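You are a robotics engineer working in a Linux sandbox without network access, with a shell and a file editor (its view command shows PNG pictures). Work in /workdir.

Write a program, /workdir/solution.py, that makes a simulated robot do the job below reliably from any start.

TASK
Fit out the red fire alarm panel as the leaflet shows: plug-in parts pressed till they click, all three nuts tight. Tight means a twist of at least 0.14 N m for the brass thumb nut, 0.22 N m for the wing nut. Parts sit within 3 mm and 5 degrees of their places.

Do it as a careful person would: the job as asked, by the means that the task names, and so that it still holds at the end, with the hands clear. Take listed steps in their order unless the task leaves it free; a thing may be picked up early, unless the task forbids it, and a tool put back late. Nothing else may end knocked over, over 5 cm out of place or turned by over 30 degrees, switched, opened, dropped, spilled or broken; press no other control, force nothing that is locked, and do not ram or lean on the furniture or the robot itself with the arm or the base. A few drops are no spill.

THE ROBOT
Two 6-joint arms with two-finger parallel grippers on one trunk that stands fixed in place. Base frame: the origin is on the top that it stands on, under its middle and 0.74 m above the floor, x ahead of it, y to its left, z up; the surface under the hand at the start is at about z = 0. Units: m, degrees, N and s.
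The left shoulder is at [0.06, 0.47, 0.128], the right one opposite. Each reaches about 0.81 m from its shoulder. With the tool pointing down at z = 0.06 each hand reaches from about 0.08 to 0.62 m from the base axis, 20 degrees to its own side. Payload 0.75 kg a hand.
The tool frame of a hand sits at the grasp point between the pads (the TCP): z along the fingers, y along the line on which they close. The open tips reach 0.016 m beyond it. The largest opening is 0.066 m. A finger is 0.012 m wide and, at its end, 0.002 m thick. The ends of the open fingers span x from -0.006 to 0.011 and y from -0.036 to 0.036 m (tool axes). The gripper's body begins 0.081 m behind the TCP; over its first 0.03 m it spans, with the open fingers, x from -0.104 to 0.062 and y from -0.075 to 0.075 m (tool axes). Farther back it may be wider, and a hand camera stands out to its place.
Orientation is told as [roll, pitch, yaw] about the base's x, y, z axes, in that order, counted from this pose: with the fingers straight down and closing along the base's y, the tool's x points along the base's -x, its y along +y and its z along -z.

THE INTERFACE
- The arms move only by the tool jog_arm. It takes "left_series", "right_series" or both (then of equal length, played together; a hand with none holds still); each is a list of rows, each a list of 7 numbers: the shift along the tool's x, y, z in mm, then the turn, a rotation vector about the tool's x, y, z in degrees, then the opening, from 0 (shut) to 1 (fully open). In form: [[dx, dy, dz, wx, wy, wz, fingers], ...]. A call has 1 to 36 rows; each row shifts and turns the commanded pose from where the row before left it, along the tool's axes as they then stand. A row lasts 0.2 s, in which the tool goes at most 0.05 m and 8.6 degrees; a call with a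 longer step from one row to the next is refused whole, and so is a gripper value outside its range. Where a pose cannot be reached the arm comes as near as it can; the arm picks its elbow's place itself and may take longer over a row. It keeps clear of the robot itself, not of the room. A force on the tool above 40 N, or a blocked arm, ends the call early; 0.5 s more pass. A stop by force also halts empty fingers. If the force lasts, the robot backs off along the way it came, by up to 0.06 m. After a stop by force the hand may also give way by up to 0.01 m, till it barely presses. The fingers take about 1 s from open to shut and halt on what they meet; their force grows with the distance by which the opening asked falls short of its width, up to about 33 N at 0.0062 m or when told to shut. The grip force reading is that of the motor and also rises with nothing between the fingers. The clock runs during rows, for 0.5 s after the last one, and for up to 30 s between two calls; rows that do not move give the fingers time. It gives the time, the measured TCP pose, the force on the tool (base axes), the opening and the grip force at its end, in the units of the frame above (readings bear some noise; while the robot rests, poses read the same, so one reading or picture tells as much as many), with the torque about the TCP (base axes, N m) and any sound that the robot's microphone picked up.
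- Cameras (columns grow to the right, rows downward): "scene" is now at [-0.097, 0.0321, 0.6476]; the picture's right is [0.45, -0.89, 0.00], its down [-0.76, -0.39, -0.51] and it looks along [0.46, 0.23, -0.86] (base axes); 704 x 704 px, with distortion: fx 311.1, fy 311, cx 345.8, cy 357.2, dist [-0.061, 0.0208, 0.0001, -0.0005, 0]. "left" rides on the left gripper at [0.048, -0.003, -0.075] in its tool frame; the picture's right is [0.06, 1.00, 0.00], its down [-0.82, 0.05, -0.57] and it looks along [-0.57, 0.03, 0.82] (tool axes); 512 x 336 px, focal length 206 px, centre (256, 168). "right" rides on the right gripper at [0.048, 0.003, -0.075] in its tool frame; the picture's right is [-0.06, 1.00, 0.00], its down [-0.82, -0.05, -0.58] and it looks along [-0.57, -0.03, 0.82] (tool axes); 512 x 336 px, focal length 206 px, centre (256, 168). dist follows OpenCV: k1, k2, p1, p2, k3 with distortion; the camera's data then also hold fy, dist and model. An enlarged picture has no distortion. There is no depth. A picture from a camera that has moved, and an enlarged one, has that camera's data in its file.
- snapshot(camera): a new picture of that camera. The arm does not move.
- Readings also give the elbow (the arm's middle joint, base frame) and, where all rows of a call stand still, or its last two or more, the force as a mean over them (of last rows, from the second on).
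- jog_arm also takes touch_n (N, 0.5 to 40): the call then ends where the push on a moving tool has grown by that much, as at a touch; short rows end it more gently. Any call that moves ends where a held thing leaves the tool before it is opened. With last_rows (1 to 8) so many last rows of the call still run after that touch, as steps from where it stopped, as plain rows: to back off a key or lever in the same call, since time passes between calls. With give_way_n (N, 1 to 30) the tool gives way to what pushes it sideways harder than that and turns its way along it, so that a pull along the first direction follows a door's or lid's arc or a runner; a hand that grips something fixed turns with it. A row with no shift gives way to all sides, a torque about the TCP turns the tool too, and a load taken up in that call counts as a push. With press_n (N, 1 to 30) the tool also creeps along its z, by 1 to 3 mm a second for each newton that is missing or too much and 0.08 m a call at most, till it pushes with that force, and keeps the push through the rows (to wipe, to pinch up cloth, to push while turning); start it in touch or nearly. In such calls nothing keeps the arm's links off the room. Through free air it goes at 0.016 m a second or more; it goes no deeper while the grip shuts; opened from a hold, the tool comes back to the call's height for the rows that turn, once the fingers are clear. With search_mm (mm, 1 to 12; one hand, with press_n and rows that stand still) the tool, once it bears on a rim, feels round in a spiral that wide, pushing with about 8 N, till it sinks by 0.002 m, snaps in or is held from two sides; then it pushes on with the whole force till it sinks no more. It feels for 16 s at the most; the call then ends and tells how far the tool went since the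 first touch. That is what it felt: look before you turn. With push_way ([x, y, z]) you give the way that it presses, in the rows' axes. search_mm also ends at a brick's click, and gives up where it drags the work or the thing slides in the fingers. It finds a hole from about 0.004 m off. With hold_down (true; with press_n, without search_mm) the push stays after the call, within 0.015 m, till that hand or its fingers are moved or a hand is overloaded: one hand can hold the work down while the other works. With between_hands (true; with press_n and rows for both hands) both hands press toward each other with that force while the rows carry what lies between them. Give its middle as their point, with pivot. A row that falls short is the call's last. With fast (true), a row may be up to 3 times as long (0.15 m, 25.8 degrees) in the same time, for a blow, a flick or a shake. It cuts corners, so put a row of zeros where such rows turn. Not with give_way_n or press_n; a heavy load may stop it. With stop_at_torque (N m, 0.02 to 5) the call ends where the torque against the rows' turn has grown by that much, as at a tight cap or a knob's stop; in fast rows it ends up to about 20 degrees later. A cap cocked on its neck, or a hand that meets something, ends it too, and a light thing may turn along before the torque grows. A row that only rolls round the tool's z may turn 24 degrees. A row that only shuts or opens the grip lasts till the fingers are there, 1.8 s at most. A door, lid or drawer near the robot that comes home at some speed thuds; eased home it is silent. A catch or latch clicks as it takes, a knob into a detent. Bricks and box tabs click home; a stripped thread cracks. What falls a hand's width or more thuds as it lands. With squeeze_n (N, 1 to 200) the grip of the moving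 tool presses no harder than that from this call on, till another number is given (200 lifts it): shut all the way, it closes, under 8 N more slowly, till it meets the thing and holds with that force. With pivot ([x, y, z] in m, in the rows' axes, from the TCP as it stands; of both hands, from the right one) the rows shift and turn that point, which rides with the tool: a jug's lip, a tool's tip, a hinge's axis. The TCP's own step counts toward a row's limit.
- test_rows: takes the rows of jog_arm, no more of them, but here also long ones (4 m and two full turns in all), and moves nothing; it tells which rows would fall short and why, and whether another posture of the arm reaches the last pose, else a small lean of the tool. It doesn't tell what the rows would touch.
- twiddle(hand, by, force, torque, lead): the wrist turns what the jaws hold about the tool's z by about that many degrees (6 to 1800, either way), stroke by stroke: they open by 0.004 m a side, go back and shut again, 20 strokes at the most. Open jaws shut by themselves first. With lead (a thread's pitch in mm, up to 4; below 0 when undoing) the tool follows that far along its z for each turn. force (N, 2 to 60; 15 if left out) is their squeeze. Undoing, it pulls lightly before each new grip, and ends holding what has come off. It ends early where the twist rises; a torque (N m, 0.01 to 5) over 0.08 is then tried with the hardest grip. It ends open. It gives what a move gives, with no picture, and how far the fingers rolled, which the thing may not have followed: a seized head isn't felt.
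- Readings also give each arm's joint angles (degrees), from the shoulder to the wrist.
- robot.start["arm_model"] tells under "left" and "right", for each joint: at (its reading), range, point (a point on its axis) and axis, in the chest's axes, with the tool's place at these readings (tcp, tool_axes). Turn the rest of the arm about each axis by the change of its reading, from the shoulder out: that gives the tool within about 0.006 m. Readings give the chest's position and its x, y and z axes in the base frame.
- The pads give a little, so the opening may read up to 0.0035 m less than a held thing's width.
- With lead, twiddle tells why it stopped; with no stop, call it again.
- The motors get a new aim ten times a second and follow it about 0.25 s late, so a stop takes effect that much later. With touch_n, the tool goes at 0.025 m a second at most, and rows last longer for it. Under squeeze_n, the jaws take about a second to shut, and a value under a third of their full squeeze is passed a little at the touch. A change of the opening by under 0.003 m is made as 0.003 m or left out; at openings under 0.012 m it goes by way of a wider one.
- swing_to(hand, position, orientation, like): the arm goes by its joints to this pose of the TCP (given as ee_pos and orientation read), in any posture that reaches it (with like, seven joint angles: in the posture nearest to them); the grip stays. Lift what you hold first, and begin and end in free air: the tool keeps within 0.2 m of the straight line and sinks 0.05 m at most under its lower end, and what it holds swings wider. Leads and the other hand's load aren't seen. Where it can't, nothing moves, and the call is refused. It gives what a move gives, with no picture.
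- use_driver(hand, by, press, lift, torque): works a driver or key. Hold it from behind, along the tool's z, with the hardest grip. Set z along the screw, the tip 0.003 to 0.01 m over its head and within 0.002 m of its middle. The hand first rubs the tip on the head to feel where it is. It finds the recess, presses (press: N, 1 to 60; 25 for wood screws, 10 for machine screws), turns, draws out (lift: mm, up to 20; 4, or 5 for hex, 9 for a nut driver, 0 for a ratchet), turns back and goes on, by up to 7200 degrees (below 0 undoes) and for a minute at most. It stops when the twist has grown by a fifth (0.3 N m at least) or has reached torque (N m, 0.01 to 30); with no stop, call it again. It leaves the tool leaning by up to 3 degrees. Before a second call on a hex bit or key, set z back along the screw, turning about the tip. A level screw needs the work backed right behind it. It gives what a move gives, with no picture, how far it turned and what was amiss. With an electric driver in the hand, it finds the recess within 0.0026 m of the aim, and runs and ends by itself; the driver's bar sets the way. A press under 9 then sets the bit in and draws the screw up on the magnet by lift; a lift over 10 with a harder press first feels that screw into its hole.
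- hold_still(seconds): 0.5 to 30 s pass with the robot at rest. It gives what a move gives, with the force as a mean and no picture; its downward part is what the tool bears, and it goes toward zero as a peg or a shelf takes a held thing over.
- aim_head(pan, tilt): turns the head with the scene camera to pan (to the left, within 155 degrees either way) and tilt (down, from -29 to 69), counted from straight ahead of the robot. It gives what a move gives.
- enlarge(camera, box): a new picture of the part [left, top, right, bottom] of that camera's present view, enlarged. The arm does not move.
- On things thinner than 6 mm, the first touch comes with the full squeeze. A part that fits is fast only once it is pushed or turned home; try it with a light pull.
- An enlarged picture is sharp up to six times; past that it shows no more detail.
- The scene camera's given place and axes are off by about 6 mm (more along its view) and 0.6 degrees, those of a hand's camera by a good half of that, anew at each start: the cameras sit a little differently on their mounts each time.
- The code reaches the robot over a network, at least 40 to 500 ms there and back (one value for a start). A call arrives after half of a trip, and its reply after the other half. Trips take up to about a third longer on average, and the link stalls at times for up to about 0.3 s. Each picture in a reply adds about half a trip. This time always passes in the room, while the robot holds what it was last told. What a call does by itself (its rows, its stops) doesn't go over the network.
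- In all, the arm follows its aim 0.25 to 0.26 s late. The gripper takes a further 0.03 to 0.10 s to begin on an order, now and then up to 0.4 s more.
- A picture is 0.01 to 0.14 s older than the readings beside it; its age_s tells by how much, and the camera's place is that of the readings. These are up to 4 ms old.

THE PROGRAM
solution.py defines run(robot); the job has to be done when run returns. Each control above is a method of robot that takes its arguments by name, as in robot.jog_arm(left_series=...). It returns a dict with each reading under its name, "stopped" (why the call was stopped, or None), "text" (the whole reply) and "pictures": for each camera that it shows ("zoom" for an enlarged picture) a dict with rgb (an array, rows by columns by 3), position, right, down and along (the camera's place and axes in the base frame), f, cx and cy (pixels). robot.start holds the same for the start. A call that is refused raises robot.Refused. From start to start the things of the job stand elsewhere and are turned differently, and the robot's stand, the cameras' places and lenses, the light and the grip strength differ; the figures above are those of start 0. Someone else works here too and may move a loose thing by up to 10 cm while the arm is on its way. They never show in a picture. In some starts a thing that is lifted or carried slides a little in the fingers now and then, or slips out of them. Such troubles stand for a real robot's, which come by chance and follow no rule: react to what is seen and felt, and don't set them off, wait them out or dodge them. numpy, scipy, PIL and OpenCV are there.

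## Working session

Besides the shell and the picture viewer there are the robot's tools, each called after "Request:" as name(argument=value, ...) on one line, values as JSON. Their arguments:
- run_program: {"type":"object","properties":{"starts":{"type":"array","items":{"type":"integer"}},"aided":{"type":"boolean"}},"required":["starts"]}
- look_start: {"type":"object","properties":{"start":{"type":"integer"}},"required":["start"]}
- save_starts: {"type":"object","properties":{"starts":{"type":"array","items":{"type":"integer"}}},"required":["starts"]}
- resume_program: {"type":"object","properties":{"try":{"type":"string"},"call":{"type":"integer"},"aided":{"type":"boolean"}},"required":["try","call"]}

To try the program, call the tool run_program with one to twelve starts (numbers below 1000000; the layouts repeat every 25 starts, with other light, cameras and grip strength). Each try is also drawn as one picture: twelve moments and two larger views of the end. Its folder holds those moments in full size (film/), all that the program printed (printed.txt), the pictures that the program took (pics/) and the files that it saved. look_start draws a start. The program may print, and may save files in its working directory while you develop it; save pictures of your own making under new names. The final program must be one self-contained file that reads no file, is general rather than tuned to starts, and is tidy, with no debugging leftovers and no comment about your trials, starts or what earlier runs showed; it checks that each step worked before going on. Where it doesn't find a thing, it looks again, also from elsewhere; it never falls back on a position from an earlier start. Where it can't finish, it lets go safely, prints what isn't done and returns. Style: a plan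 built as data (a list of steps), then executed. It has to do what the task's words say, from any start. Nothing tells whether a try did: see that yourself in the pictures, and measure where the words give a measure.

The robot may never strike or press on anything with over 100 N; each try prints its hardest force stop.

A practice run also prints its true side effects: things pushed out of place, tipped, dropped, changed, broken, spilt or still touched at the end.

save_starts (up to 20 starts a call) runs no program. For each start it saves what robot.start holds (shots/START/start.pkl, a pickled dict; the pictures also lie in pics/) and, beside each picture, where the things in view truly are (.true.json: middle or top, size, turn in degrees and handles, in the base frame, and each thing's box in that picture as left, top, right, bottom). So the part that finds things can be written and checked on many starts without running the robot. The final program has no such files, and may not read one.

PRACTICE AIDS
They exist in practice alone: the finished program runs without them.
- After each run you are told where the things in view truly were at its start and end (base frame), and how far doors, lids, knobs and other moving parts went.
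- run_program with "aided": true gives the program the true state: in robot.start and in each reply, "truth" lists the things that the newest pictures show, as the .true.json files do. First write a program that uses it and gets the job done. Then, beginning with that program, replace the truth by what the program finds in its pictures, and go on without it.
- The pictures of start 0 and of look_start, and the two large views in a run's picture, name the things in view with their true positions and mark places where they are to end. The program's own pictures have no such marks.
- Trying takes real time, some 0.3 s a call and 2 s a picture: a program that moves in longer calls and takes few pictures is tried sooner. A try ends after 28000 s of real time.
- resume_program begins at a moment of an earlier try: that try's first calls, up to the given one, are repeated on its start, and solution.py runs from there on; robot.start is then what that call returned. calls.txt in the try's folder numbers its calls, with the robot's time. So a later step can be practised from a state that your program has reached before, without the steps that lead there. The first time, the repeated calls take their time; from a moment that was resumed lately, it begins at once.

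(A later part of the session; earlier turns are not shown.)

```bash
cd /workdir; f(){ grep -n -B$3 -A$4 "$2" runs/$1/trace.txt | cut -c1-190; echo ======; }; f 026_start90 "stopped: None" 12 10; f 026_start89 "did not enter" 22 22
```

```text
731-   1194s r n=5 d=[-1.6  0.6 39.5] err=[-1.4  0.6 -0.5  0.2  0.3  0.1] F=[-1.9 -1.8 -8.8]   
732-STEP 6 white plug 0.01194s
733- route white plug r station  cost 27.7 w=21 cpu 74
734- * examine
735-   1200s r n=17 d=[-325.7 -336.3   28.5] err=[ 0.6 -0.2 -0.1  0.4  0.5 -0.2] F=[-2.6 10.9 -1.8]   
736-   1201s swing moved [-0.5 -0.5  0.3] bias was [ 0.3  0.2  0.2 -0.  -0.1  0.3] 
737-  sight #136 [0.74, 0.74, 0.74, 0.6] [ 1.  -0.7 -1.2  0.5 -2.5  0.1] at [  98.3 -349.2    5.6] low -1.3
738-   marks None [ 7. -2.  0. -9.] FLIP
739- route white plug r station  cost 29.2 w=21 cpu 77
740- * pick
741-   !! None [('right hand out of reach, approached as far as the arm can', "row 10 (row 10: the arm would meet the robot's body; short by 0.003 m and 5.0 degrees)")] [  91.1 -329.7   73.3
742-   1208s r n=15 d=[ 43.8 -22.4 -38.9] err=[-15.5  10.5  15.6 -11.7 -23.  -20.4] F=[-0.4  1.   6.2]   
743:TROUBLE the right arm was stopped: None #136 [0.74, 0.74, 0.74, 0.6]
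744- * recover
745-   1209s swing moved [ 0.2 -0.2 -0.2] bias was [0. 0. 0. 0. 0. 0.] 
746-   1210s r n=1 d=[ 0.3  0.  -0.1] err=[ 0.3  0.  -0.1  0.1  0.1  0.1] F=[0.  1.7 0.2]   
747-   1212s r n=5 d=[-0.5  1.1 29.1] err=[-0.5  1.1 -0.9  0.1 -0.1 -0.2] F=[  1.    1.5 -10.3]   
748- route white plug r station  cost 31.0 w=21 cpu 79
749- * pick
750-   1217s r n=6 d=[ 15.5 -11.8 -44.7] err=[-0.2 -0.1 -0.1  0.2  0.  -0. ] F=[-0.3  2.   7. ]   
751-   1218s swing moved [-0.1 -0.  -0.4] bias was [ 0.   0.1 -0.1 -0.   0.1  0.1] 
752-  sight #137 [0.8, 0.8, 0.8, 0.7] [-0.5 -0.9 -0.3  0.1 -1.1  0.7] at [  97.8 -350.1    5.3] low -1.8
753-   marks [ 7. -2.  0. -9.] [  6. -10.   0. -16.] 
======
1386- route power supply l seat  cost 1.4 w=38 cpu 122
1387- * insert
1388-   1990s l n=10 d=[ 219.9 -176.7    8. ] err=[-1.8 -2.3 -0.9 -0.2  0.  -0. ] F=[ 1.7 -2.9  4. ]   
1389-   1992s swing moved [ 0.6  0.8 -0.2] bias was [-0.  -0.4  0.3  0.2  0.1 -0. ] 
1390-   1993s l n=1 d=[0.9 1.4 0.5] err=[-0.4 -0.2 -0.5  0.1  0.1  0.1] F=[  9.6 -12.   -2.7]   
1391-   1994s l n=2 d=[ 1.9 -0.1 -9.5] err=[ 1.5 -0.3 -2.1 -0.   0.2 -0.1] F=[ 2.3 -4.1  4.2]   
1392-  held #231 [0.85] [-2.8 -0.1  1.  -0.1 -4.5 -0.2] o=37.4
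1393-  panel #231 [(0.51, 123), (0.7, 56)] [ 0.4 -0.3 -0.  -0.   0.  -0.1]
1394-   1996s l n=3 d=[ -1.4  -0.2 -14.3] err=[-0.3  0.6 -0.9 -0.1  0.  -0.1] F=[-11.6  16.6  -2. ]   
1395-  held #232 [0.89] [-0.1  0.1 -0.  -0.1 -0.1  0.1] o=37.4
1396-  panel #232 [(0.63, 238), (0.71, 112)] [-0.1  0.1 -0.3 -0.   0.   0. ]
1397-   1998s l n=1 d=[-0.8  0.3 -2.1] err=[-1.   0.8  0.4  0.1  0.2 -0.2] F=[-11.1  15.3  -3.6]   
1398-   1999s l n=1 d=[ 2. -1. -1.] err=[ 1.  -0.2  1.5 -0.1 -0.3  0. ] F=[-5.6  7.5  1.1]   
1399-   2000s l n=1 d=[-0.2 -0.4 -1.7] err=[ 0.9 -0.4  0.2 -0.2 -0.1  0. ] F=[-4.5  8.4 -0.7]   
1400-   2002s l n=1 d=[-0.3 -0.2 -0.2] err=[ 0.5 -0.6  0.  -0.2 -0.2  0. ] F=[-1.3  2.4  1.8]   
1401-   2003s l n=1 d=[-0.4  0.3 -0.5] err=[ 0.2 -0.3 -0.4 -0.1 -0.2  0. ] F=[-4.1  7.3 -0.8]   
1402-   2004s l n=1 d=[-0.2  0.1 -0.1] err=[ 0.  -0.2 -0.  -0.   0.   0.1] F=[-3.1  5.5 -0.6]   
1403-   2005s l n=1 d=[-0.5  0.7 -2.1] err=[-0.6  0.6  0.4  0.2  0.   0. ] F=[-6.7 11.6 -1.4]   
1404-   2006s l n=1 d=[ 0.1 -0.3 -1.6] err=[-0.4  0.3 -0.6  0.4  0.2  0. ] F=[-11.9  17.1  -3.6]   
1405-   2007s l n=1 d=[-0.5 -0.9 -3.7] err=[-0.5 -0.9 -1.2 -0.2 -0.2 -0.1] F=[ 3.1 -4.5  6.3] push=2  
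1406-   2009s l n=1 d=[ 0.  -0.1 -0.4] err=[ 0.  -0.1  2.1  0.1  0.   0. ] F=[-1.5  1.6  7.4] push=2  
1407-  held #233 [0.87] [ 1.4  0.  -0.5 -0.   2.3 -0.1] o=37.4
1408:TROUBLE the power supply did not enter its seat #233 [0.87]
1409- * recover
1410-   grip 0 -> 37.4 33.0 moved [-0.1 -0.1 -0.3  0.  -0.1 -0. ] 
1411-   2012s l n=1 d=[-0.   0.1  0.4] err=[-0.   0.1  0.4  0.   0.   0. ] F=[ 5.2 -6.4 -1.8]   
1412-   2014s l n=5 d=[-0.6  1.4 27.9] err=[-0.6  1.4 -2.1  0.8  0.4  0. ] F=[ -0.9   1.7 -10.7]   
1413- route power supply l seat  cost 1.6 w=38 cpu 123
1414- * insert
1415-   2016s l n=2 d=[0.1 0.5 7.3] err=[-1.4  0.4 -1.7  0.6  0.4  0. ] F=[ 11.7 -16.8  -2.3]   
1416-   2016s swing moved [ 0.6 -1.4 -0.5] bias was [-0.1 -0.2 -0.   0.1  0.3 -0. ] 
1417-   2018s l n=1 d=[0.4 0.3 0.3] err=[-0.4 -0.6 -1.9  0.1  0.1 -0. ] F=[  8.2 -11.7  -4.4]   
1418-   2019s l n=2 d=[ 0.3  0.3 -6.9] err=[-0.2 -0.3 -0.8  0.   0.   0.1] F=[-2.4  1.6  2.8]   
1419-  held #234 [0.85] [-0.2 -0.1  0.1  0.  -0.2 -0.1] o=37.4
1420-  panel #234 [(0.57, 131), (0.72, 75)] [ 0.  -0.2  0.1 -0.1  0.   0.1]
1421-   2021s l n=3 d=[  0.5   0.3 -13.4] err=[ 0.3  0.   0.7 -0.1  0.   0.1] F=[ 2.6 -4.4  4.6]   
1422-  held #235 [0.88] [ 0.2 -0.  -0.  -0.1  0.3  0.1] o=37.4
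1423-  panel #235 [(0.61, 257), (0.71, 131)] [-0.1 -0.1 -0.4 -0.1  0.  -0. ]
1424-   2023s l n=1 d=[ 0.2 -0.3 -3.9] err=[ 0.5 -0.3 -1.4  0.1 -0.1  0.1] F=[ 3.6 -4.8  3. ]   
1425-   2024s l n=1 d=[-0.7 -0.1 -2.3] err=[-0.1 -0.3  0.2 -0.1  0.2  0.1] F=[ 4.4 -4.7  3.4]   
1426-   2025s l n=1 d=[ 0.   0.3 -1.6] err=[-0.2  0.  -1.3  0.   0.   0.1] F=[ 4.7 -5.6  2.6]   
1427-   2026s l n=1 d=[-0.2  0.4 -3.7] err=[-0.3  0.4 -1.6  0.1  0.1 -0.1] F=[-4.5  5.5  0. ]   
1428-   2028s l n=1 d=[-0.4 -0.2 -6. ] err=[-0.4 -0.2 -3.5  0.4  0.3 -0.1] F=[ 1.6 -1.9  4. ] push=2  
1429-   2029s l n=1 d=[ 0.   0.  -0.3] err=[ 0.   0.   2.2  0.  -0.1 -0. ] F=[ 1.  -1.8  9.9] push=2  
1430-  held #236 [0.86] [ 0.1  0.2 -0.  -0.1  0.   0. ] o=37.4
======
```

```bash
cd /workdir; f(){ grep -n -B$3 -A$4 "$2" runs/$1/trace.txt | grep -v swing | cut -c1-170; echo ======; }; f 026_start91 "did not enter its seat #113" 22 44;  f 026_start96 "did not get round" 14 12
```

```text
435-   grip 0 -> 11.8 33.1 moved [ 0.6  0.8 -0.3  0.2  0.2 -0. ] 
436-   643s l n=5 d=[ 0.5  0.8 38. ] err=[ 0.5  0.8 -2.   0.4 -0.1 -0.1] F=[-0.6  2.9 -8.9]   
437-  held #110 [0.71] [ 0.7  0.2  0.5 -0.5  0.   0. ] o=11.8
438- route blue plug l seat  cost 0.7 w=13 cpu 82
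439- * insert
440-   648s l n=14 d=[266.7 176.5  13.8] err=[-1.8  1.8  2.4 -0.1  0.   0.1] F=[ 2.7 -2.9  5.2]   
442-  held #111 [0.69] [ 0.3  0.2 -0.4 -0.5  0.4  0.1] o=11.8
443-   marks [ 27.  15.   0. -12.] [35. 27.  0. -9.] 
444-  panel #111 [(0.71, 555)] [ 0.7  0.4 -0.1 -0.   0.2  0. ]
445-   651s l n=3 d=[  1.4  -1.7 -17. ] err=[-0.  -0.3  1.7 -0.  -0.3 -0.1] F=[ 3.9 -3.5  4.9]   
446-  held #112 [0.6] [-0.2 -0.4  0.4  1.2 -0.1  0. ] o=11.8
447-  panel #112 [(0.71, 878)] [-0.  -0.  -0.  -0.   0.1  0. ]
448-   652s l n=1 d=[ 1.3  0.5 -2.1] err=[ 1.3  0.1  0.6 -0.   0.2 -0.2] F=[ 3.9 -2.9  5.3]   
449-   653s l n=1 d=[-2.2  0.4 -4.9] err=[-1.   0.5 -2.2 -0.1  0.1  0.3] F=[ 4.8 -4.9  3.9]   
450-   654s l n=1 d=[ 0.3 -0.7 -0.2] err=[-0.6 -0.3 -0.1  0.1  0.1  0.1] F=[-1.1  2.3  2.7]   
451-   655s l n=1 d=[ 0.8  0.4 -0.3] err=[ 0.2  0.1 -0.2 -0.   0.1 -0.1] F=[-4.8  3.1  2.6]   
452-   656s l n=1 d=[ 0.1 -0.7 -1.5] err=[ 0.3 -0.7  1.1 -0.1 -0.1 -0.2] F=[ 3.5 -3.5  5.5]   
453-   657s l n=1 d=[ 0.1 -0.1 -0.7] err=[ 0.5 -0.8  0.8 -0.1 -0.1 -0. ] F=[ 3.6 -3.5  7.7]   
454-   658s l n=1 d=[ 0.1  0.2 -0.3] err=[ 0.5 -0.6  0.6 -0.1 -0.1 -0. ] F=[-0.1 -0.7  4.3]   
455-   659s l n=1 d=[ 0.   0.2 -0.2] err=[ 0.   0.2  2.3 -0.   0.   0.1] F=[ 3.1 -3.  14.5] push=2  
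456-  held #113 [0.63] [ 1.5  0.3 -1.6 -1.   1.9 -0.2] o=11.8
457:TROUBLE the blue plug did not enter its seat #113 [0.63]
458- * recover
459-   grip 0 -> 11.8 33.5 moved [-0.1 -0.  -0.  -0.   0.  -0. ] 
460-   662s l n=1 d=[-0.7  1.2 -0.3] err=[-0.7  1.2 -0.3  0.3  0.2  0. ] F=[-6.4  4.5 -4. ]   
461-   664s l n=5 d=[-0.7  0.1 28. ] err=[-0.7  0.1 -2.   0.2  0.3 -0.1] F=[-1.8  1.  -9.3]   
462- route blue plug l seat  cost 1.3 w=13 cpu 83
463- * insert
464-   665s l n=2 d=[ 1.  -2.1 -6.2] err=[ 0.1 -0.7 -0.9  0.2 -0.1  0.2] F=[ 16.1 -15.5   0.3]   
466-  held #114 [0.65] [-1.3 -0.3  1.2  0.8 -1.9  0.1] o=11.8
467-   marks [35. 27.  0. -9.] [41. 35.  0. -7.] 
468-  panel #114 [(0.7, 593)] [-0.  -0.1 -0.5 -0.   0.1  0. ]
469-   668s l n=3 d=[  1.8   0.8 -11.7] err=[ 1.8 -0.7  1.5 -0.2 -0.2 -0. ] F=[ 3.7 -2.9  5.5]   
470-  held #115 [0.69] [-0.1  0.2  0.1 -0.5 -0.   0.1] o=11.8
471-  panel #115 [(0.68, 922)] [ 0.1  0.   0.1 -0.   0.   0. ]
472-   670s l n=1 d=[-2.8  2.7 -3.5] err=[-1.   2.  -2.1  0.1  0.1 -0.1] F=[ 3.6 -2.5  4.6]   
473-   671s l n=1 d=[-1.3 -0.6  0.3] err=[-2.3  1.5 -1.8  0.5  0.6 -0.1] F=[-14.1  14.3  -1.4]   
474-  held #116 [0.69] [ 1.1 -0.1 -0.9  0.2  1.6 -0.2] o=11.8
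475-  panel #116 [(0.69, 891)] [-0.1  0.  -0.   0.   0.  -0. ]
476-   672s l n=1 d=[ 2.  -1.4 -0. ] err=[-0.3  0.2 -1.2  0.1 -0.  -0.1] F=[ 15.2 -15.6  -0.9]   
477-  held #117 [0.61] [-1.2  0.2  1.2 -0.5 -1.5  0.4] o=11.8
478-  panel #117 [(0.57, 918)] [ 0.1  0.1 -0.2  0.   0.2  0. ]
479-   674s l n=1 d=[-1.8  0.8 -2. ] err=[-2.3  0.5  0.5  0.1 -0.1  0.1] F=[-14.8  14.6  -1.8]   
480-   675s l n=1 d=[ 1.4 -1.4 -1.9] err=[-0.9 -0.8 -0.3  0.1 -0.   0.1] F=[-16.   14.2  -1. ]   
481-   676s l n=1 d=[ 1.5  1.2 -0. ] err=[ 0.6  0.4 -0.  -0.  -0.   0.1] F=[-8.1  5.9  2.2]   
482-   677s l n=1 d=[-0.4 -0.6 -0.2] err=[ 0.1 -0.2 -0.2 -0.1 -0.   0. ] F=[-13.7  13.4  -0.9]   
483-   678s l n=1 d=[-1.1 -0.1 -2.3] err=[-1.  -0.3  0.1  0.1  0.1  0. ] F=[-14.6  13.8  -2.6]   
484-   679s l n=1 d=[ 0.1 -0.  -0.1] err=[ 0.1 -0.   2.4  0.   0.  -0. ] F=[ 0.9  0.3 12.9] push=2  
485-  held #118 [0.63] [ 1.4 -0.3 -1.5  0.7  1.7 -0.5] o=11.8
486-TROUBLE the blue plug did not enter its seat #118 [0.63]
487- * recover
488-   grip 0 -> 11.8 33.3 moved [ 0.1  0.1 -0.   0.  -0.   0. ] 
489-   682s l n=1 d=[ 0.4 -0.2  0.8] err=[ 0.4 -0.2  0.8  0.1 -0.   0. ] F=[-11.9  11.2  -3.1]   
490-   683s l n=5 d=[-1.3  0.5 26.2] err=[-1.3  0.5 -3.8  0.1  0.4 -0.1] F=[-2.4  1.1 -8.4]   
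491- route blue plug l seat  cost 1.1 w=13 cpu 85
492- * insert
493-   685s l n=2 d=[ 3.2 -1.6 -6. ] err=[ 1.7 -1.  -1.1  0.1  0.3  0.3] F=[ 16.2 -16.1   0.1]   
495-  held #119 [0.7] [-1.2  0.1  1.1 -0.2 -1.8  0.5] o=11.8
496-   marks [41. 35.  0. -7.] [46. 41.  0. -5.] 
497-  panel #119 [(0.7, 587)] [ 0.   0.1  0.3 -0.  -0.1 -0.1]
498-   688s l n=3 d=[ -1.    1.2 -11.3] err=[ 0.8  0.   0.4 -0.1 -0.2 -0.3] F=[-0.7  1.4  3.2]   
499-  held #120 [0.66] [-0.  -0.   0.  -0.1 -0.1 -0.3] o=11.8
500-  panel #120 [(0.69, 903)] [ 0.  -0.   0.1  0.  -0.1 -0. ]
501-   689s l n=1 d=[-0.3  0.4 -1.9] err=[ 0.5  0.5  0.6 -0.1 -0.2  0. ] F=[ 4.  -3.1  5.5]   
======
1773- route wing nut r station  cost 31.3 w=35.5 cpu 208
1774- * pick
1775-   1915s r n=24 d=[ 9.5 -5.  -4.7] err=[ 0.3 -0.9 -0.4  0.1 -0.1 -0.1] F=[-8.8 -5.2 -0.4]   
1777-  sight #311 [0.6, 0.61, 0.6] [-1.3 -0.1 -1.9  3.5  1.3 -3.4] at [ 133.3 -315.2    5.7] low -2.0
1778-   1918s r n=3 d=[ -0.5   1.5 -21.8] err=[ 1.3  1.  -0.6  0.1 -0.4 -0. ] F=[2.5 3.1 6.9]   
1779-  sight #312 [0.61] [ 0.  -0.   0.4  2.   0.1 -0.6] at [ 133.3 -315.2    6.1] low -1.5
1780-   1918s r n=1 d=[-0.5 -1.5 -2.3] err=[ 0.8 -0.1 -0.3 -0.  -0.2  0.3] F=[2.8 3.1 5.9]   
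1781-   1919s r n=1 d=[-0.8  1.3 -6.4] err=[ 0.4 -0.3  0.6  0.  -0.1 -0.1] F=[4.2 1.  6.2]   
1782-   1920s r n=1 d=[-0.8  1.5 -6.6] err=[-0.2 -0.3  0.4  0.  -0.1 -0.1] F=[4.8 0.7 6.1]   
1783-   1921s r n=1 d=[ 0.2  0.3 -1.3] err=[ 0.1 -0.9  3.2 -0.1 -0.  -0. ] F=[ 6.3 -2.9 20.3]   
1784-   1922s r n=1 d=[0. 0. 0.] err=[ 0.1 -1.   3.1 -0.1 -0.  -0. ] F=[ 7.  -2.4 20.3]   
1785-   1922s r n=1 d=[ 0.  -0.  -0.1] err=[ 0.1 -1.   3.  -0.1 -0.  -0.1] F=[ 6.  -2.8 21.1]   
1786-   1923s r n=1 d=[0. 0. 0.] err=[ 0.1 -1.   3.  -0.2 -0.  -0.1] F=[ 2.8 -5.8 22. ]   
1787:TROUBLE the fingers did not get round the wing nut #312 [0.61]
1788- * recover
1789-   1924s r n=1 d=[0.1 0.1 0.2] err=[ 0.1  0.1  0.2 -0.1  0.1 -0. ] F=[ 5.9 -0.7 -2. ]   
1790-   1926s r n=5 d=[-0.6 -0.7 31.6] err=[-0.6 -0.7  1.6  0.1 -0.2 -0. ] F=[-3.1 -1.6 -9.5]   
1791- route wing nut r station  cost 38.0 w=35.5 cpu 210
1792- * pick
1793-   1929s r n=3 d=[-0.2 -6.6  8.6] err=[ 0.1  0.3  0.6  0.3 -0.2 -0.1] F=[ 9.9  5.  -1.6]   
1795-  sight #313 [0.62, 0.63, 0.63] [ 0.4  0.2  0.2 -0.1 -0.5 -0.1] at [ 133.7 -314.9    6.3] low -1.3
1796-   1931s r n=3 d=[  0.3   5.3 -20.8] err=[ 0.9  0.8  0.2  0.2 -0.  -0.1] F=[3.6 0.2 6.7]   
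1797-  sight #314 [0.58, 0.58, 0.59] [-0.1 -0.1 -0.1 -3.3 -0.2  0.2] at [ 133.6 -315.     6.2] low -1.3
1798-   1932s r n=1 d=[-1.9  0.2 -3. ] err=[-0.7 -1.2  0.3  0.1 -0.1  0.1] F=[-6.8 -7.1  2.3]   
1799-   1933s r n=1 d=[ 0.8  0.7 -0.8] err=[ 0.1 -0.4 -0.4 -0.4 -0.2 -0.1] F=[-7.2 -5.8  1. ]   
======
```

```bash
cd /workdir; cat dev/e14.py dev/x19.py; cat src/*.py dev/trace.py dev/e14.py dev/x19.py > solution.py; python3 -c "import ast;ast.parse(open('solution.py').read())"; rm -rf tmp/src_026b tmp/src_027; cp -r src tmp/src_027; df -h /workdir | tail -1; du -sh runs
```

```text
import os
def run(robot):
    J=Job(robot);k=int(os.getcwd().split('start')[-1].split('_')[0]);t0=time.time()
    try:
        if 'tweak' in globals(): tweak(J,k)
        J.persist(J.prepare)
        for i in STEPS.get(k,range(20)):
            step=PLAN[i];tr('STEP',i,step.kind.name,f"{J.arms[0].robot.start['clock'] and ''}{max(a.reply['clock'] for a in J.arms):.0f}s");save()
            if not J.persist(functools.partial(J.advance,step)):
                print('FAILED',i);tr('FAILED',i);J.persist(J.withdraw)
                for t in J.of_kind(step.kind):
                    if t.fitted: t.secured=True
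                if i==0: break
        J.persist(J.withdraw)
    except Exception: tr(traceback.format_exc());print(traceback.format_exc()[-300:])
    finish()
STEPS={}

MOST_MISHAPS=8
/dev/vda        252G   13G   69G  16% /
11G	runs
```

Request:
run_program(starts=[87,99,100,101,102,103,104,105,106,107,108,109])

```text
start 87: the program ran to its end; ended at 2561 s after 1541 calls; force stops 0; side effects: none; picture: runs/029_start87/film.png
truly, at the start (base frame, m): red panel case middle [0.354, 0.3, 0.042], turned -88.0 degrees; main circuit board middle [0.161, 0.636, 0.027], turned 5.0 degrees; standby battery middle [0.393, 0.608, 0.031], turned 93.0 degrees; standby battery middle [0.534, 0.687, 0.031], turned -43.0 degrees; power supply middle [0.56, 0.568, 0.023], turned 45.0 degrees; yellow battery strap middle [0.505, 0.28, 0.006], turned -90.0 degrees; orange terminal plug middle [0.152, -0.067, 0.007], turned -128.0 degrees; blue terminal plug middle [0.12, 0.315, 0.007], turned 30.0 degrees; yellow terminal plug middle [0.324, -0.099, 0.013], turned 101.0 degrees; white terminal plug middle [0.24, -0.181, 0.007], turned -112.0 degrees; blue zone card middle [0.42, 0.063, 0.026], turned -90.0 degrees; blue zone card middle [0.42, 0.011, 0.026], turned -90.0 degrees; grey relay middle [0.33, -0.199, 0.008], turned -35.0 degrees; grey relay middle [0.349, -0.026, 0.014], turned -161.0 degrees; red fuse carrier middle [0.164, 0.095, 0.005], turned 31.0 degrees; red fuse carrier middle [0.376, 0.111, 0.005], turned -18.0 degrees
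truly, at the end (base frame, m): red panel case middle [0.354, 0.3, 0.042], turned -88.0 degrees; main circuit board middle [0.397, 0.321, 0.03], turned -88.0 degrees; standby battery middle [0.289, 0.385, 0.037], turned 92.0 degrees; standby battery middle [0.293, 0.275, 0.037], turned -88.0 degrees; power supply middle [0.411, 0.184, 0.029], turned 92.0 degrees; yellow battery strap middle [0.291, 0.33, 0.065], turned 92.0 degrees; orange terminal plug middle [0.431, 0.38, 0.029], turned -88.0 degrees; blue terminal plug middle [0.432, 0.342, 0.029], turned -88.0 degrees; yellow terminal plug middle [0.434, 0.304, 0.029], turned -88.0 degrees; white terminal plug middle [0.435, 0.266, 0.029], turned -88.0 degrees; blue zone card middle [0.386, 0.397, 0.038], turned 93.0 degrees; blue zone card middle [0.387, 0.363, 0.038], turned 92.0 degrees; grey relay middle [0.401, 0.28, 0.03], turned -88.0 degrees; grey relay middle [0.402, 0.248, 0.03], turned 92.0 degrees; red fuse carrier middle [0.361, 0.332, 0.028], turned 93.0 degrees; red fuse carrier middle [0.362, 0.296, 0.029], turned 93.0 degrees
Mishap: the thumb nut is not where it was.
cpu 167 s, 288 MB

start 99: the program ran to its end; ended at 2336 s after 1547 calls; force stops 0; side effects: none; picture: runs/029_start99/film.png
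truly, at the start (base frame, m): red panel case middle [0.275, -0.018, 0.042], turned -91.0 degrees; main circuit board middle [0.233, 0.288, 0.029], turned -101.0 degrees; standby battery middle [0.513, 0.401, 0.031], turned 90.0 degrees; standby battery middle [0.413, 0.324, 0.031], turned -40.0 degrees; power supply middle [0.473, 0.152, 0.023], turned -39.0 degrees; yellow battery strap middle [0.458, -0.095, 0.006], turned -118.0 degrees; orange terminal plug middle [0.45, -0.317, 0.013], turned -84.0 degrees; blue terminal plug middle [0.165, -0.383, 0.007], turned 15.0 degrees; yellow terminal plug middle [0.4, -0.417, 0.013], turned -7.0 degrees; white terminal plug middle [0.518, -0.299, 0.007], turned -89.0 degrees; blue zone card middle [0.42, -0.237, 0.026], turned -90.0 degrees; blue zone card middle [0.42, -0.289, 0.026], turned -90.0 degrees; grey relay middle [0.099, -0.232, 0.008], turned -47.0 degrees; grey relay middle [0.454, -0.432, 0.011], turned -90.0 degrees; red fuse carrier middle [0.081, -0.347, 0.005], turned -158.0 degrees; red fuse carrier middle [0.616, -0.331, 0.005], turned -66.0 degrees
truly, at the end (base frame, m): red panel case middle [0.274, -0.018, 0.042], turned -90.0 degrees; main circuit board middle [0.316, 0.003, 0.03], turned -90.0 degrees; standby battery middle [0.212, -0.04, 0.037], turned 90.0 degrees; standby battery middle [0.212, 0.07, 0.037], turned -90.0 degrees; power supply middle [0.325, -0.136, 0.029], turned 90.0 degrees; yellow battery strap middle [0.212, 0.015, 0.065], turned -91.0 degrees; orange terminal plug middle [0.353, 0.06, 0.029], turned -90.0 degrees; blue terminal plug middle [0.352, 0.022, 0.029], turned -90.0 degrees; yellow terminal plug middle [0.352, -0.016, 0.029], turned -90.0 degrees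; white terminal plug middle [0.352, -0.054, 0.029], turned -91.0 degrees; blue zone card middle [0.309, 0.079, 0.038], turned 90.0 degrees; blue zone card middle [0.308, 0.045, 0.038], turned -90.0 degrees; grey relay middle [0.318, -0.071, 0.03], turned 90.0 degrees; grey relay middle [0.318, -0.039, 0.03], turned 90.0 degrees; red fuse carrier middle [0.28, -0.021, 0.028], turned 90.0 degrees; red fuse carrier middle [0.28, 0.015, 0.028], turned 90.0 degrees
cpu 205 s, 292 MB

start 100: the program ran to its end; ended at 2277 s after 1552 calls; force stops 0; side effects: none; picture: runs/029_start100/film.png
truly, at the start (base frame, m): red panel case middle [0.341, 0.292, 0.042], turned -89.0 degrees; main circuit board middle [0.233, 0.691, 0.028], turned -173.0 degrees; standby battery middle [0.483, 0.623, 0.031], turned -10.0 degrees; standby battery middle [0.517, 0.556, 0.031], turned -175.0 degrees; power supply middle [0.405, 0.517, 0.023], turned 86.0 degrees; yellow battery strap middle [0.492, 0.301, 0.006], turned -94.0 degrees; orange terminal plug middle [0.37, -0.095, 0.013], turned 48.0 degrees; blue terminal plug middle [0.502, 0.175, 0.007], turned 25.0 degrees; yellow terminal plug middle [0.136, 0.18, 0.007], turned -18.0 degrees; white terminal plug middle [0.211, 0.02, 0.013], turned -11.0 degrees; blue zone card middle [0.42, 0.063, 0.026], turned -90.0 degrees; blue zone card middle [0.42, 0.011, 0.026], turned -90.0 degrees; grey relay middle [0.275, 0.037, 0.014], turned 6.0 degrees; grey relay middle [0.419, -0.055, 0.014], turned -125.0 degrees; red fuse carrier middle [0.335, 0.099, 0.009], turned -27.0 degrees; red fuse carrier middle [0.347, -0.166, 0.005], turned -9.0 degrees
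truly, at the end (base frame, m): red panel case middle [0.339, 0.293, 0.042], turned -89.0 degrees; main circuit board middle [0.381, 0.314, 0.03], turned -89.0 degrees; standby battery middle [0.277, 0.269, 0.037], turned -89.0 degrees; standby battery middle [0.274, 0.379, 0.037], turned 91.0 degrees; power supply middle [0.393, 0.177, 0.029], turned 91.0 degrees; yellow battery strap middle [0.276, 0.324, 0.065], turned 91.0 degrees; orange terminal plug middle [0.415, 0.372, 0.029], turned -89.0 degrees; blue terminal plug middle [0.416, 0.334, 0.029], turned -89.0 degrees; yellow terminal plug middle [0.417, 0.296, 0.029], turned -89.0 degrees; white terminal plug middle [0.418, 0.258, 0.029], turned -89.0 degrees; blue zone card middle [0.371, 0.39, 0.038], turned -89.0 degrees; blue zone card middle [0.372, 0.356, 0.038], turned 91.0 degrees; grey relay middle [0.384, 0.273, 0.03], turned 92.0 degrees; grey relay middle [0.385, 0.241, 0.03], turned -89.0 degrees; red fuse carrier middle [0.345, 0.29, 0.029], turned -89.0 degrees; red fuse carrier middle [0.344, 0.326, 0.028], turned 91.0 degrees
Mishap: the left arm was stopped: stopped in row 6 (left hand): the held thing left the tool; the commanded pose is now the measured one.
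cpu 175 s, 297 MB

start 101: the program ran to its end; ended at 2442 s after 1441 calls; force stops 0; side effects: none; picture: runs/029_start101/film.png
truly, at the start (base frame, m): red panel case middle [0.35, 0.03, 0.042], turned -90.0 degrees; main circuit board middle [0.175, 0.295, 0.024], turned -7.0 degrees; standby battery middle [0.421, 0.315, 0.031], turned 150.0 degrees; standby battery middle [0.437, 0.43, 0.031], turned 62.0 degrees; power supply middle [0.614, 0.333, 0.023], turned 4.0 degrees; yellow battery strap middle [0.204, -0.071, 0.006], turned -94.0 degrees; orange terminal plug middle [0.488, -0.323, 0.01], turned 1.0 degrees; blue terminal plug middle [0.122, 0.052, 0.007], turned 51.0 degrees; yellow terminal plug middle [0.13, -0.12, 0.007], turned -16.0 degrees; white terminal plug middle [0.465, -0.267, 0.013], turned -43.0 degrees; blue zone card middle [0.42, -0.187, 0.026], turned -90.0 degrees; blue zone card middle [0.42, -0.239, 0.026], turned -90.0 degrees; grey relay middle [0.148, -0.049, 0.008], turned 99.0 degrees; grey relay middle [0.184, -0.395, 0.008], turned -97.0 degrees; red fuse carrier middle [0.532, -0.233, 0.005], turned -18.0 degrees; red fuse carrier middle [0.467, -0.214, 0.011], turned -117.0 degrees
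truly, at the end (base frame, m): red panel case middle [0.347, 0.03, 0.042], turned -90.0 degrees; main circuit board middle [0.389, 0.049, 0.03], turned -90.0 degrees; standby battery middle [0.284, 0.117, 0.037], turned 90.0 degrees; standby battery middle [0.284, 0.007, 0.037], turned 90.0 degrees; power supply middle [0.399, -0.089, 0.029], turned -90.0 degrees; yellow battery strap middle [0.284, 0.061, 0.065], turned -90.0 degrees; orange terminal plug middle [0.425, 0.107, 0.029], turned -90.0 degrees; blue terminal plug middle [0.425, 0.069, 0.029], turned -90.0 degrees; yellow terminal plug middle [0.425, 0.031, 0.029], turned -90.0 degrees; white terminal plug middle [0.426, -0.007, 0.029], turned -90.0 degrees; blue zone card middle [0.381, 0.091, 0.038], turned -89.0 degrees; blue zone card middle [0.381, 0.125, 0.038], turned -90.0 degrees; grey relay middle [0.392, 0.007, 0.03], turned -90.0 degrees; grey relay middle [0.392, -0.025, 0.03], turned -90.0 degrees; red fuse carrier middle [0.353, 0.025, 0.028], turned 91.0 degrees; red fuse carrier middle [0.353, 0.061, 0.028], turned -89.0 degrees
cpu 190 s, 286 MB

start 102: the program ran to its end; ended at 2693 s after 1635 calls; force stops 0; side effects: none; picture: runs/029_start102/film.png
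truly, at the start (base frame, m): red panel case middle [0.336, 0.189, 0.042], turned -92.0 degrees; main circuit board middle [0.252, 0.566, 0.027], turned -93.0 degrees; standby battery middle [0.46, 0.545, 0.031], turned 85.0 degrees; standby battery middle [0.389, 0.448, 0.031], turned -96.0 degrees; power supply middle [0.163, 0.221, 0.023], turned -8.0 degrees; yellow battery strap middle [0.495, 0.218, 0.006], turned -88.0 degrees; orange terminal plug middle [0.51, -0.068, 0.007], turned 88.0 degrees; blue terminal plug middle [0.126, -0.152, 0.012], turned -138.0 degrees; yellow terminal plug middle [0.225, -0.096, 0.013], turned -63.0 degrees; white terminal plug middle [0.166, 0.094, 0.007], turned -169.0 degrees; blue zone card middle [0.342, -0.034, 0.026], turned -91.0 degrees; blue zone card middle [0.341, -0.086, 0.026], turned -91.0 degrees; grey relay middle [0.444, -0.077, 0.008], turned -15.0 degrees; grey relay middle [0.489, 0.094, 0.008], turned -36.0 degrees; red fuse carrier middle [0.489, 0.035, 0.005], turned -74.0 degrees; red fuse carrier middle [0.25, -0.052, 0.011], turned -17.0 degrees
truly, at the end (base frame, m): red panel case middle [0.335, 0.19, 0.042], turned -92.0 degrees; main circuit board middle [0.379, 0.209, 0.03], turned -92.0 degrees; standby battery middle [0.276, 0.279, 0.037], turned 88.0 degrees; standby battery middle [0.272, 0.17, 0.037], turned 88.0 degrees; power supply middle [0.383, 0.071, 0.029], turned -92.0 degrees; yellow battery strap middle [0.274, 0.225, 0.065], turned 88.0 degrees; orange terminal plug middle [0.417, 0.264, 0.029], turned -92.0 degrees; blue terminal plug middle [0.416, 0.226, 0.029], turned -92.0 degrees; yellow terminal plug middle [0.415, 0.188, 0.029], turned -92.0 degrees; white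 terminal plug middle [0.414, 0.15, 0.029], turned -92.0 degrees; blue zone card middle [0.374, 0.285, 0.038], turned -92.0 degrees; blue zone card middle [0.373, 0.251, 0.038], turned 87.0 degrees; grey relay middle [0.38, 0.166, 0.03], turned -91.0 degrees; grey relay middle [0.379, 0.135, 0.03], turned -92.0 degrees; red fuse carrier middle [0.343, 0.186, 0.028], turned 89.0 degrees; red fuse carrier middle [0.344, 0.222, 0.028], turned -92.0 degrees
Mishap: the thumb nut is not where it was.
Mishap: the yellow plug did not enter its seat.
cpu 224 s, 293 MB

start 103: the program ran to its end; ended at 2353 s after 1682 calls; force stops 0; side effects: none; picture: runs/029_start103/film.png
truly, at the start (base frame, m): red panel case middle [0.35, 0.13, 0.042], turned -90.0 degrees; main circuit board middle [0.296, 0.536, 0.028], turned 74.0 degrees; standby battery middle [0.577, 0.454, 0.031], turned -15.0 degrees; standby battery middle [0.443, 0.61, 0.031], turned 15.0 degrees; power supply middle [0.114, 0.315, 0.023], turned -152.0 degrees; yellow battery strap middle [0.505, 0.13, 0.006], turned -90.0 degrees; orange terminal plug middle [0.49, -0.26, 0.008], turned 79.0 degrees; blue terminal plug middle [0.148, -0.118, 0.007], turned 155.0 degrees; yellow terminal plug middle [0.195, -0.34, 0.007], turned 170.0 degrees; white terminal plug middle [0.354, -0.174, 0.013], turned -177.0 degrees; blue zone card middle [0.42, -0.087, 0.026], turned -90.0 degrees; blue zone card middle [0.42, -0.139, 0.026], turned -90.0 degrees; grey relay middle [0.346, -0.143, 0.014], turned 168.0 degrees; grey relay middle [0.155, -0.001, 0.008], turned -3.0 degrees; red fuse carrier middle [0.218, -0.062, 0.011], turned -155.0 degrees; red fuse carrier middle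 [0.305, -0.139, 0.011], turned 91.0 degrees
truly, at the end (base frame, m): red panel case middle [0.349, 0.132, 0.042], turned -90.0 degrees; main circuit board middle [0.391, 0.152, 0.03], turned -90.0 degrees; standby battery middle [0.287, 0.219, 0.037], turned 90.0 degrees; standby battery middle [0.286, 0.109, 0.037], turned -90.0 degrees; power supply middle [0.4, 0.014, 0.029], turned 90.0 degrees; yellow battery strap middle [0.287, 0.164, 0.065], turned 90.0 degrees; orange terminal plug middle [0.428, 0.209, 0.029], turned -90.0 degrees; blue terminal plug middle [0.427, 0.171, 0.029], turned -90.0 degrees; yellow terminal plug middle [0.427, 0.133, 0.029], turned -90.0 degrees; white terminal plug middle [0.427, 0.095, 0.029], turned -90.0 degrees; blue zone card middle [0.384, 0.228, 0.038], turned -90.0 degrees; blue zone card middle [0.383, 0.194, 0.038], turned 89.0 degrees; grey relay middle [0.393, 0.11, 0.03], turned -90.0 degrees; grey relay middle [0.393, 0.078, 0.03], turned -90.0 degrees; red fuse carrier middle [0.355, 0.128, 0.028], turned -90.0 degrees; red fuse carrier middle [0.355, 0.164, 0.028], turned 90.0 degrees
Mishap: the battery did not enter its seat.
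Mishap: the battery did not enter its seat.
Mishap: the battery did not enter its seat.
Mishap: the wing nut cannot be made out in the fingers.
Mishap: the wing nut cannot be made out in the fingers.
Mishap: the wing nut cannot be made out in the fingers.
cpu 203 s, 288 MB

start 104: the program ran to its end; ended at 2213 s after 1617 calls; force stops 0; side effects: none; picture: runs/029_start104/film.png
truly, at the start (base frame, m): red panel case middle [0.35, -0.02, 0.042], turned -90.0 degrees; main circuit board middle [0.068, 0.238, 0.023], turned -168.0 degrees; standby battery middle [0.576, 0.309, 0.031], turned -113.0 degrees; standby battery middle [0.464, 0.353, 0.031], turned 53.0 degrees; power supply middle [0.301, 0.368, 0.023], turned -142.0 degrees; yellow battery strap middle [0.498, 0.04, 0.006], turned -92.0 degrees; orange terminal plug middle [0.127, -0.149, 0.007], turned -26.0 degrees; blue terminal plug middle [0.47, -0.231, 0.013], turned -90.0 degrees; yellow terminal plug middle [0.375, -0.378, 0.013], turned -58.0 degrees; white terminal plug middle [0.275, -0.487, 0.007], turned -118.0 degrees; blue zone card middle [0.42, -0.237, 0.026], turned -90.0 degrees; blue zone card middle [0.42, -0.289, 0.026], turned -90.0 degrees; grey relay middle [0.34, -0.507, 0.008], turned 93.0 degrees; grey relay middle [0.334, -0.46, 0.008], turned -95.0 degrees; red fuse carrier middle [0.167, -0.069, 0.005], turned -38.0 degrees; red fuse carrier middle [0.526, -0.319, 0.005], turned 35.0 degrees
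truly, at the end (base frame, m): red panel case middle [0.347, -0.02, 0.042], turned -89.0 degrees; main circuit board middle [0.39, 0.001, 0.03], turned -89.0 degrees; standby battery middle [0.286, -0.043, 0.037], turned -89.0 degrees; standby battery middle [0.284, 0.067, 0.037], turned -89.0 degrees; power supply middle [0.4, -0.137, 0.029], turned 91.0 degrees; yellow battery strap middle [0.285, 0.011, 0.065], turned -90.0 degrees; orange terminal plug middle [0.425, 0.058, 0.029], turned -89.0 degrees; blue terminal plug middle [0.426, 0.02, 0.029], turned -89.0 degrees; yellow terminal plug middle [0.427, -0.018, 0.029], turned -89.0 degrees; white terminal plug middle [0.427, -0.055, 0.029], turned -89.0 degrees; blue zone card middle [0.381, 0.077, 0.038], turned 90.0 degrees; blue zone card middle [0.382, 0.043, 0.038], turned -89.0 degrees; grey relay middle [0.393, -0.073, 0.03], turned 91.0 degrees; grey relay middle [0.393, -0.041, 0.03], turned -89.0 degrees; red fuse carrier middle [0.355, -0.024, 0.028], turned 91.0 degrees; red fuse carrier middle [0.354, 0.012, 0.028], turned -89.0 degrees
Mishap: the blue plug went awry in its socket.
Mishap: the left arm was stopped: stopped in row 5 (left hand): the held thing left the tool; the commanded pose is now the measured one.
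cpu 186 s, 285 MB

start 105: the program ran to its end; ended at 2649 s after 1676 calls; force stops 0; side effects: none; picture: runs/029_start105/film.png
truly, at the start (base frame, m): red panel case middle [0.343, -0.008, 0.042], turned -90.0 degrees; main circuit board middle [0.158, 0.296, 0.024], turned -11.0 degrees; standby battery middle [0.501, 0.345, 0.031], turned 179.0 degrees; standby battery middle [0.49, 0.183, 0.031], turned -88.0 degrees; power supply middle [0.382, 0.336, 0.023], turned 170.0 degrees; yellow battery strap middle [0.501, -0.068, 0.006], turned -90.0 degrees; orange terminal plug middle [0.287, -0.251, 0.013], turned -75.0 degrees; blue terminal plug middle [0.462, -0.24, 0.013], turned 81.0 degrees; yellow terminal plug middle [0.148, -0.078, 0.007], turned -89.0 degrees; white terminal plug middle [0.322, -0.48, 0.007], turned -123.0 degrees; blue zone card middle [0.42, -0.237, 0.026], turned -90.0 degrees; blue zone card middle [0.42, -0.289, 0.026], turned -90.0 degrees; grey relay middle [0.105, -0.087, 0.008], turned -19.0 degrees; grey relay middle [0.213, -0.34, 0.014], turned 177.0 degrees; red fuse carrier middle [0.533, -0.301, 0.005], turned 154.0 degrees; red fuse carrier middle [0.165, -0.323, 0.005], turned -43.0 degrees
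truly, at the end (base frame, m): red panel case middle [0.343, -0.008, 0.042], turned -90.0 degrees; main circuit board middle [0.386, 0.012, 0.03], turned -90.0 degrees; standby battery middle [0.281, 0.079, 0.037], turned 90.0 degrees; standby battery middle [0.28, -0.031, 0.037], turned -90.0 degrees; power supply middle [0.394, -0.127, 0.029], turned -90.0 degrees; yellow battery strap middle [0.28, 0.024, 0.065], turned -91.0 degrees; orange terminal plug middle [0.422, 0.069, 0.029], turned -90.0 degrees; blue terminal plug middle [0.422, 0.031, 0.029], turned -90.0 degrees; yellow terminal plug middle [0.422, -0.007, 0.029], turned -90.0 degrees; white terminal plug middle [0.422, -0.045, 0.029], turned -90.0 degrees; blue zone card middle [0.378, 0.088, 0.038], turned 90.0 degrees; blue zone card middle [0.378, 0.054, 0.038], turned -90.0 degrees; grey relay middle [0.388, -0.03, 0.03], turned 90.0 degrees; grey relay middle [0.388, -0.062, 0.03], turned -90.0 degrees; red fuse carrier middle [0.35, 0.023, 0.028], turned 90.0 degrees; red fuse carrier middle [0.35, -0.012, 0.028], turned 90.0 degrees
Mishap: the strap is not in its seat.
Mishap: the strap is not in its seat.
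cpu 280 s, 285 MB

start 106: the program ran to its end; ended at 2206 s after 1529 calls; force stops 0; side effects: none; picture: runs/029_start106/film.png
truly, at the start (base frame, m): red panel case middle [0.35, -0.02, 0.042], turned -90.0 degrees; main circuit board middle [0.223, 0.291, 0.029], turned -118.0 degrees; standby battery middle [0.405, 0.402, 0.031], turned -25.0 degrees; standby battery middle [0.583, 0.344, 0.031], turned 25.0 degrees; power supply middle [0.391, 0.223, 0.023], turned 102.0 degrees; yellow battery strap middle [0.548, 0.249, 0.006], turned 173.0 degrees; orange terminal plug middle [0.421, -0.388, 0.013], turned 114.0 degrees; blue terminal plug middle [0.427, -0.322, 0.013], turned -42.0 degrees; yellow terminal plug middle [0.136, -0.312, 0.007], turned 44.0 degrees; white terminal plug middle [0.641, -0.395, 0.007], turned 158.0 degrees; blue zone card middle [0.42, -0.237, 0.026], turned -90.0 degrees; blue zone card middle [0.42, -0.289, 0.026], turned -90.0 degrees; grey relay middle [0.182, 0.053, 0.008], turned 57.0 degrees; grey relay middle [0.466, -0.473, 0.008], turned -135.0 degrees; red fuse carrier middle [0.437, -0.203, 0.009], turned -177.0 degrees; red fuse carrier middle [0.175, -0.098, 0.005], turned 110.0 degrees
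truly, at the end (base frame, m): red panel case middle [0.346, -0.019, 0.042], turned -89.0 degrees; main circuit board middle [0.387, 0.002, 0.03], turned -89.0 degrees; standby battery middle [0.281, 0.067, 0.037], turned -89.0 degrees; standby battery middle [0.283, -0.043, 0.037], turned -89.0 degrees; power supply middle [0.399, -0.137, 0.029], turned -89.0 degrees; yellow battery strap middle [0.282, 0.012, 0.065], turned 91.0 degrees; orange terminal plug middle [0.422, 0.06, 0.029], turned -89.0 degrees; blue terminal plug middle [0.423, 0.022, 0.029], turned -89.0 degrees; yellow terminal plug middle [0.424, -0.016, 0.029], turned -89.0 degrees; white terminal plug middle [0.424, -0.054, 0.029], turned -89.0 degrees; blue zone card middle [0.378, 0.078, 0.038], turned 91.0 degrees; blue zone card middle [0.379, 0.044, 0.038], turned -89.0 degrees; grey relay middle [0.391, -0.072, 0.03], turned 91.0 degrees; grey relay middle [0.39, -0.04, 0.03], turned -89.0 degrees; red fuse carrier middle [0.351, 0.014, 0.028], turned -89.0 degrees; red fuse carrier middle [0.352, -0.022, 0.028], turned -89.0 degrees
Mishap: the left arm was stopped: stopped in row 6 (left hand): the held thing left the tool; the commanded pose is now the measured one.
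Mishap: the thumb nut is not where it was.
Mishap: the yellow plug went awry in its socket.
Mishap: the fingers did not get round the wing nut.
cpu 196 s, 297 MB

start 107: the program ran to its end; ended at 2356 s after 1494 calls; force stops 0; side effects: none; picture: runs/029_start107/film.png
truly, at the start (base frame, m): red panel case middle [0.34, 0.285, 0.042], turned -94.0 degrees; main circuit board middle [0.188, 0.654, 0.029], turned 55.0 degrees; standby battery middle [0.436, 0.607, 0.031], turned -14.0 degrees; standby battery middle [0.466, 0.68, 0.031], turned 154.0 degrees; power supply middle [0.382, 0.528, 0.023], turned -74.0 degrees; yellow battery strap middle [0.5, 0.299, 0.006], turned -87.0 degrees; orange terminal plug middle [0.393, -0.122, 0.013], turned -59.0 degrees; blue terminal plug middle [0.366, 0.063, 0.013], turned -83.0 degrees; yellow terminal plug middle [0.501, 0.064, 0.007], turned 18.0 degrees; white terminal plug middle [0.347, -0.101, 0.013], turned 55.0 degrees; blue zone card middle [0.415, 0.044, 0.026], turned -90.0 degrees; blue zone card middle [0.415, -0.008, 0.026], turned -90.0 degrees; grey relay middle [0.456, 0.079, 0.012], turned 90.0 degrees; grey relay middle [0.142, 0.173, 0.008], turned -92.0 degrees; red fuse carrier middle [0.11, 0.088, 0.005], turned -12.0 degrees; red fuse carrier middle [0.125, 0.231, 0.005], turned -87.0 degrees
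truly, at the end (base frame, m): red panel case middle [0.338, 0.286, 0.042], turned -94.0 degrees; main circuit board middle [0.382, 0.303, 0.03], turned -94.0 degrees; standby battery middle [0.281, 0.377, 0.037], turned -93.0 degrees; standby battery middle [0.274, 0.268, 0.037], turned 87.0 degrees; power supply middle [0.383, 0.166, 0.029], turned -94.0 degrees; yellow battery strap middle [0.277, 0.323, 0.065], turned 86.0 degrees; orange terminal plug middle [0.421, 0.358, 0.029], turned -93.0 degrees; blue terminal plug middle [0.419, 0.32, 0.029], turned -94.0 degrees; yellow terminal plug middle [0.416, 0.282, 0.029], turned -94.0 degrees; white terminal plug middle [0.414, 0.244, 0.029], turned -94.0 degrees; blue zone card middle [0.378, 0.38, 0.038], turned -94.0 degrees; blue zone card middle [0.376, 0.346, 0.038], turned 87.0 degrees; grey relay middle [0.381, 0.261, 0.03], turned 87.0 degrees; grey relay middle [0.379, 0.229, 0.03], turned 86.0 degrees; red fuse carrier middle [0.346, 0.318, 0.028], turned -94.0 degrees; red fuse carrier middle [0.344, 0.282, 0.028], turned -94.0 degrees
Mishap: the relay is not where it was.
cpu 155 s, 298 MB

start 108: the program ran to its end; ended at 2121 s after 1477 calls; force stops 0; side effects: none; picture: runs/029_start108/film.png
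truly, at the start (base frame, m): red panel case middle [0.211, 0.195, 0.042], turned -85.0 degrees; main circuit board middle [0.384, 0.564, 0.014], turned 76.0 degrees; standby battery middle [0.398, 0.383, 0.031], turned 108.0 degrees; standby battery middle [0.579, 0.499, 0.031], turned 66.0 degrees; power supply middle [0.427, 0.203, 0.023], turned 7.0 degrees; yellow battery strap middle [0.497, 0.137, 0.006], turned -90.0 degrees; orange terminal plug middle [0.128, -0.041, 0.007], turned 124.0 degrees; blue terminal plug middle [0.459, 0.025, 0.007], turned -14.0 degrees; yellow terminal plug middle [0.417, -0.265, 0.007], turned 159.0 degrees; white terminal plug middle [0.119, -0.19, 0.007], turned -46.0 degrees; blue zone card middle [0.42, -0.037, 0.026], turned -90.0 degrees; blue zone card middle [0.42, -0.089, 0.026], turned -90.0 degrees; grey relay middle [0.522, -0.264, 0.008], turned -74.0 degrees; grey relay middle [0.265, 0.006, 0.011], turned 90.0 degrees; red fuse carrier middle [0.266, -0.105, 0.011], turned 82.0 degrees; red fuse carrier middle [0.168, 0.004, 0.005], turned -89.0 degrees
truly, at the end (base frame, m): red panel case middle [0.209, 0.195, 0.042], turned -84.0 degrees; main circuit board middle [0.249, 0.219, 0.03], turned -84.0 degrees; standby battery middle [0.139, 0.275, 0.037], turned 96.0 degrees; standby battery middle [0.15, 0.167, 0.037], turned -84.0 degrees; power supply middle [0.272, 0.083, 0.029], turned -84.0 degrees; yellow battery strap middle [0.144, 0.222, 0.065], turned -84.0 degrees; orange terminal plug middle [0.28, 0.279, 0.029], turned -84.0 degrees; blue terminal plug middle [0.283, 0.241, 0.029], turned -84.0 degrees; yellow terminal plug middle [0.287, 0.203, 0.029], turned -84.0 degrees; white terminal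 plug middle [0.291, 0.165, 0.029], turned -84.0 degrees; blue zone card middle [0.234, 0.293, 0.038], turned 96.0 degrees; blue zone card middle [0.237, 0.259, 0.039], turned 95.0 degrees; grey relay middle [0.256, 0.177, 0.03], turned -83.0 degrees; grey relay middle [0.259, 0.145, 0.03], turned -84.0 degrees; red fuse carrier middle [0.212, 0.227, 0.028], turned -85.0 degrees; red fuse carrier middle [0.216, 0.191, 0.028], turned -84.0 degrees
Mishap: the thumb nut is not where it was.
Mishap: the battery did not enter its seat.
cpu 166 s, 290 MB

start 109: the program ran to its end; ended at 2329 s after 1571 calls; force stops 0; side effects: none; picture: runs/029_start109/film.png
truly, at the start (base frame, m): red panel case middle [0.336, 0.285, 0.042], turned -95.0 degrees; main circuit board middle [0.224, 0.711, 0.026], turned 53.0 degrees; standby battery middle [0.435, 0.687, 0.031], turned 85.0 degrees; standby battery middle [0.522, 0.589, 0.031], turned 103.0 degrees; power supply middle [0.449, 0.555, 0.023], turned -1.0 degrees; yellow battery strap middle [0.505, 0.28, 0.006], turned -90.0 degrees; orange terminal plug middle [0.449, -0.019, 0.013], turned -30.0 degrees; blue terminal plug middle [0.283, 0.053, 0.013], turned -152.0 degrees; yellow terminal plug middle [0.445, -0.162, 0.007], turned -111.0 degrees; white terminal plug middle [0.16, 0.065, 0.007], turned 78.0 degrees; blue zone card middle [0.42, 0.063, 0.026], turned -90.0 degrees; blue zone card middle [0.42, 0.011, 0.026], turned -90.0 degrees; grey relay middle [0.102, 0.321, 0.008], turned 51.0 degrees; grey relay middle [0.598, 0.034, 0.008], turned -102.0 degrees; red fuse carrier middle [0.402, -0.15, 0.005], turned 105.0 degrees; red fuse carrier middle [0.537, -0.01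, 0.005], turned -6.0 degrees
truly, at the end (base frame, m): red panel case middle [0.334, 0.287, 0.042], turned -95.0 degrees; main circuit board middle [0.378, 0.304, 0.03], turned -95.0 degrees; standby battery middle [0.269, 0.271, 0.037], turned 85.0 degrees; standby battery middle [0.28, 0.38, 0.037], turned -96.0 degrees; power supply middle [0.374, 0.164, 0.029], turned -96.0 degrees; yellow battery strap middle [0.274, 0.325, 0.065], turned -96.0 degrees; orange terminal plug middle [0.419, 0.357, 0.029], turned -96.0 degrees; blue terminal plug middle [0.415, 0.319, 0.029], turned -95.0 degrees; yellow terminal plug middle [0.412, 0.281, 0.029], turned -95.0 degrees; white terminal plug middle [0.408, 0.243, 0.029], turned -96.0 degrees; blue zone card middle [0.377, 0.38, 0.038], turned 85.0 degrees; blue zone card middle [0.374, 0.346, 0.038], turned 84.0 degrees; grey relay middle [0.376, 0.262, 0.03], turned 85.0 degrees; grey relay middle [0.373, 0.23, 0.03], turned -95.0 degrees; red fuse carrier middle [0.339, 0.283, 0.028], turned -95.0 degrees; red fuse carrier middle [0.343, 0.319, 0.028], turned 84.0 degrees
Mishap: the white plug is not where it was.
cpu 159 s, 293 MB
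```

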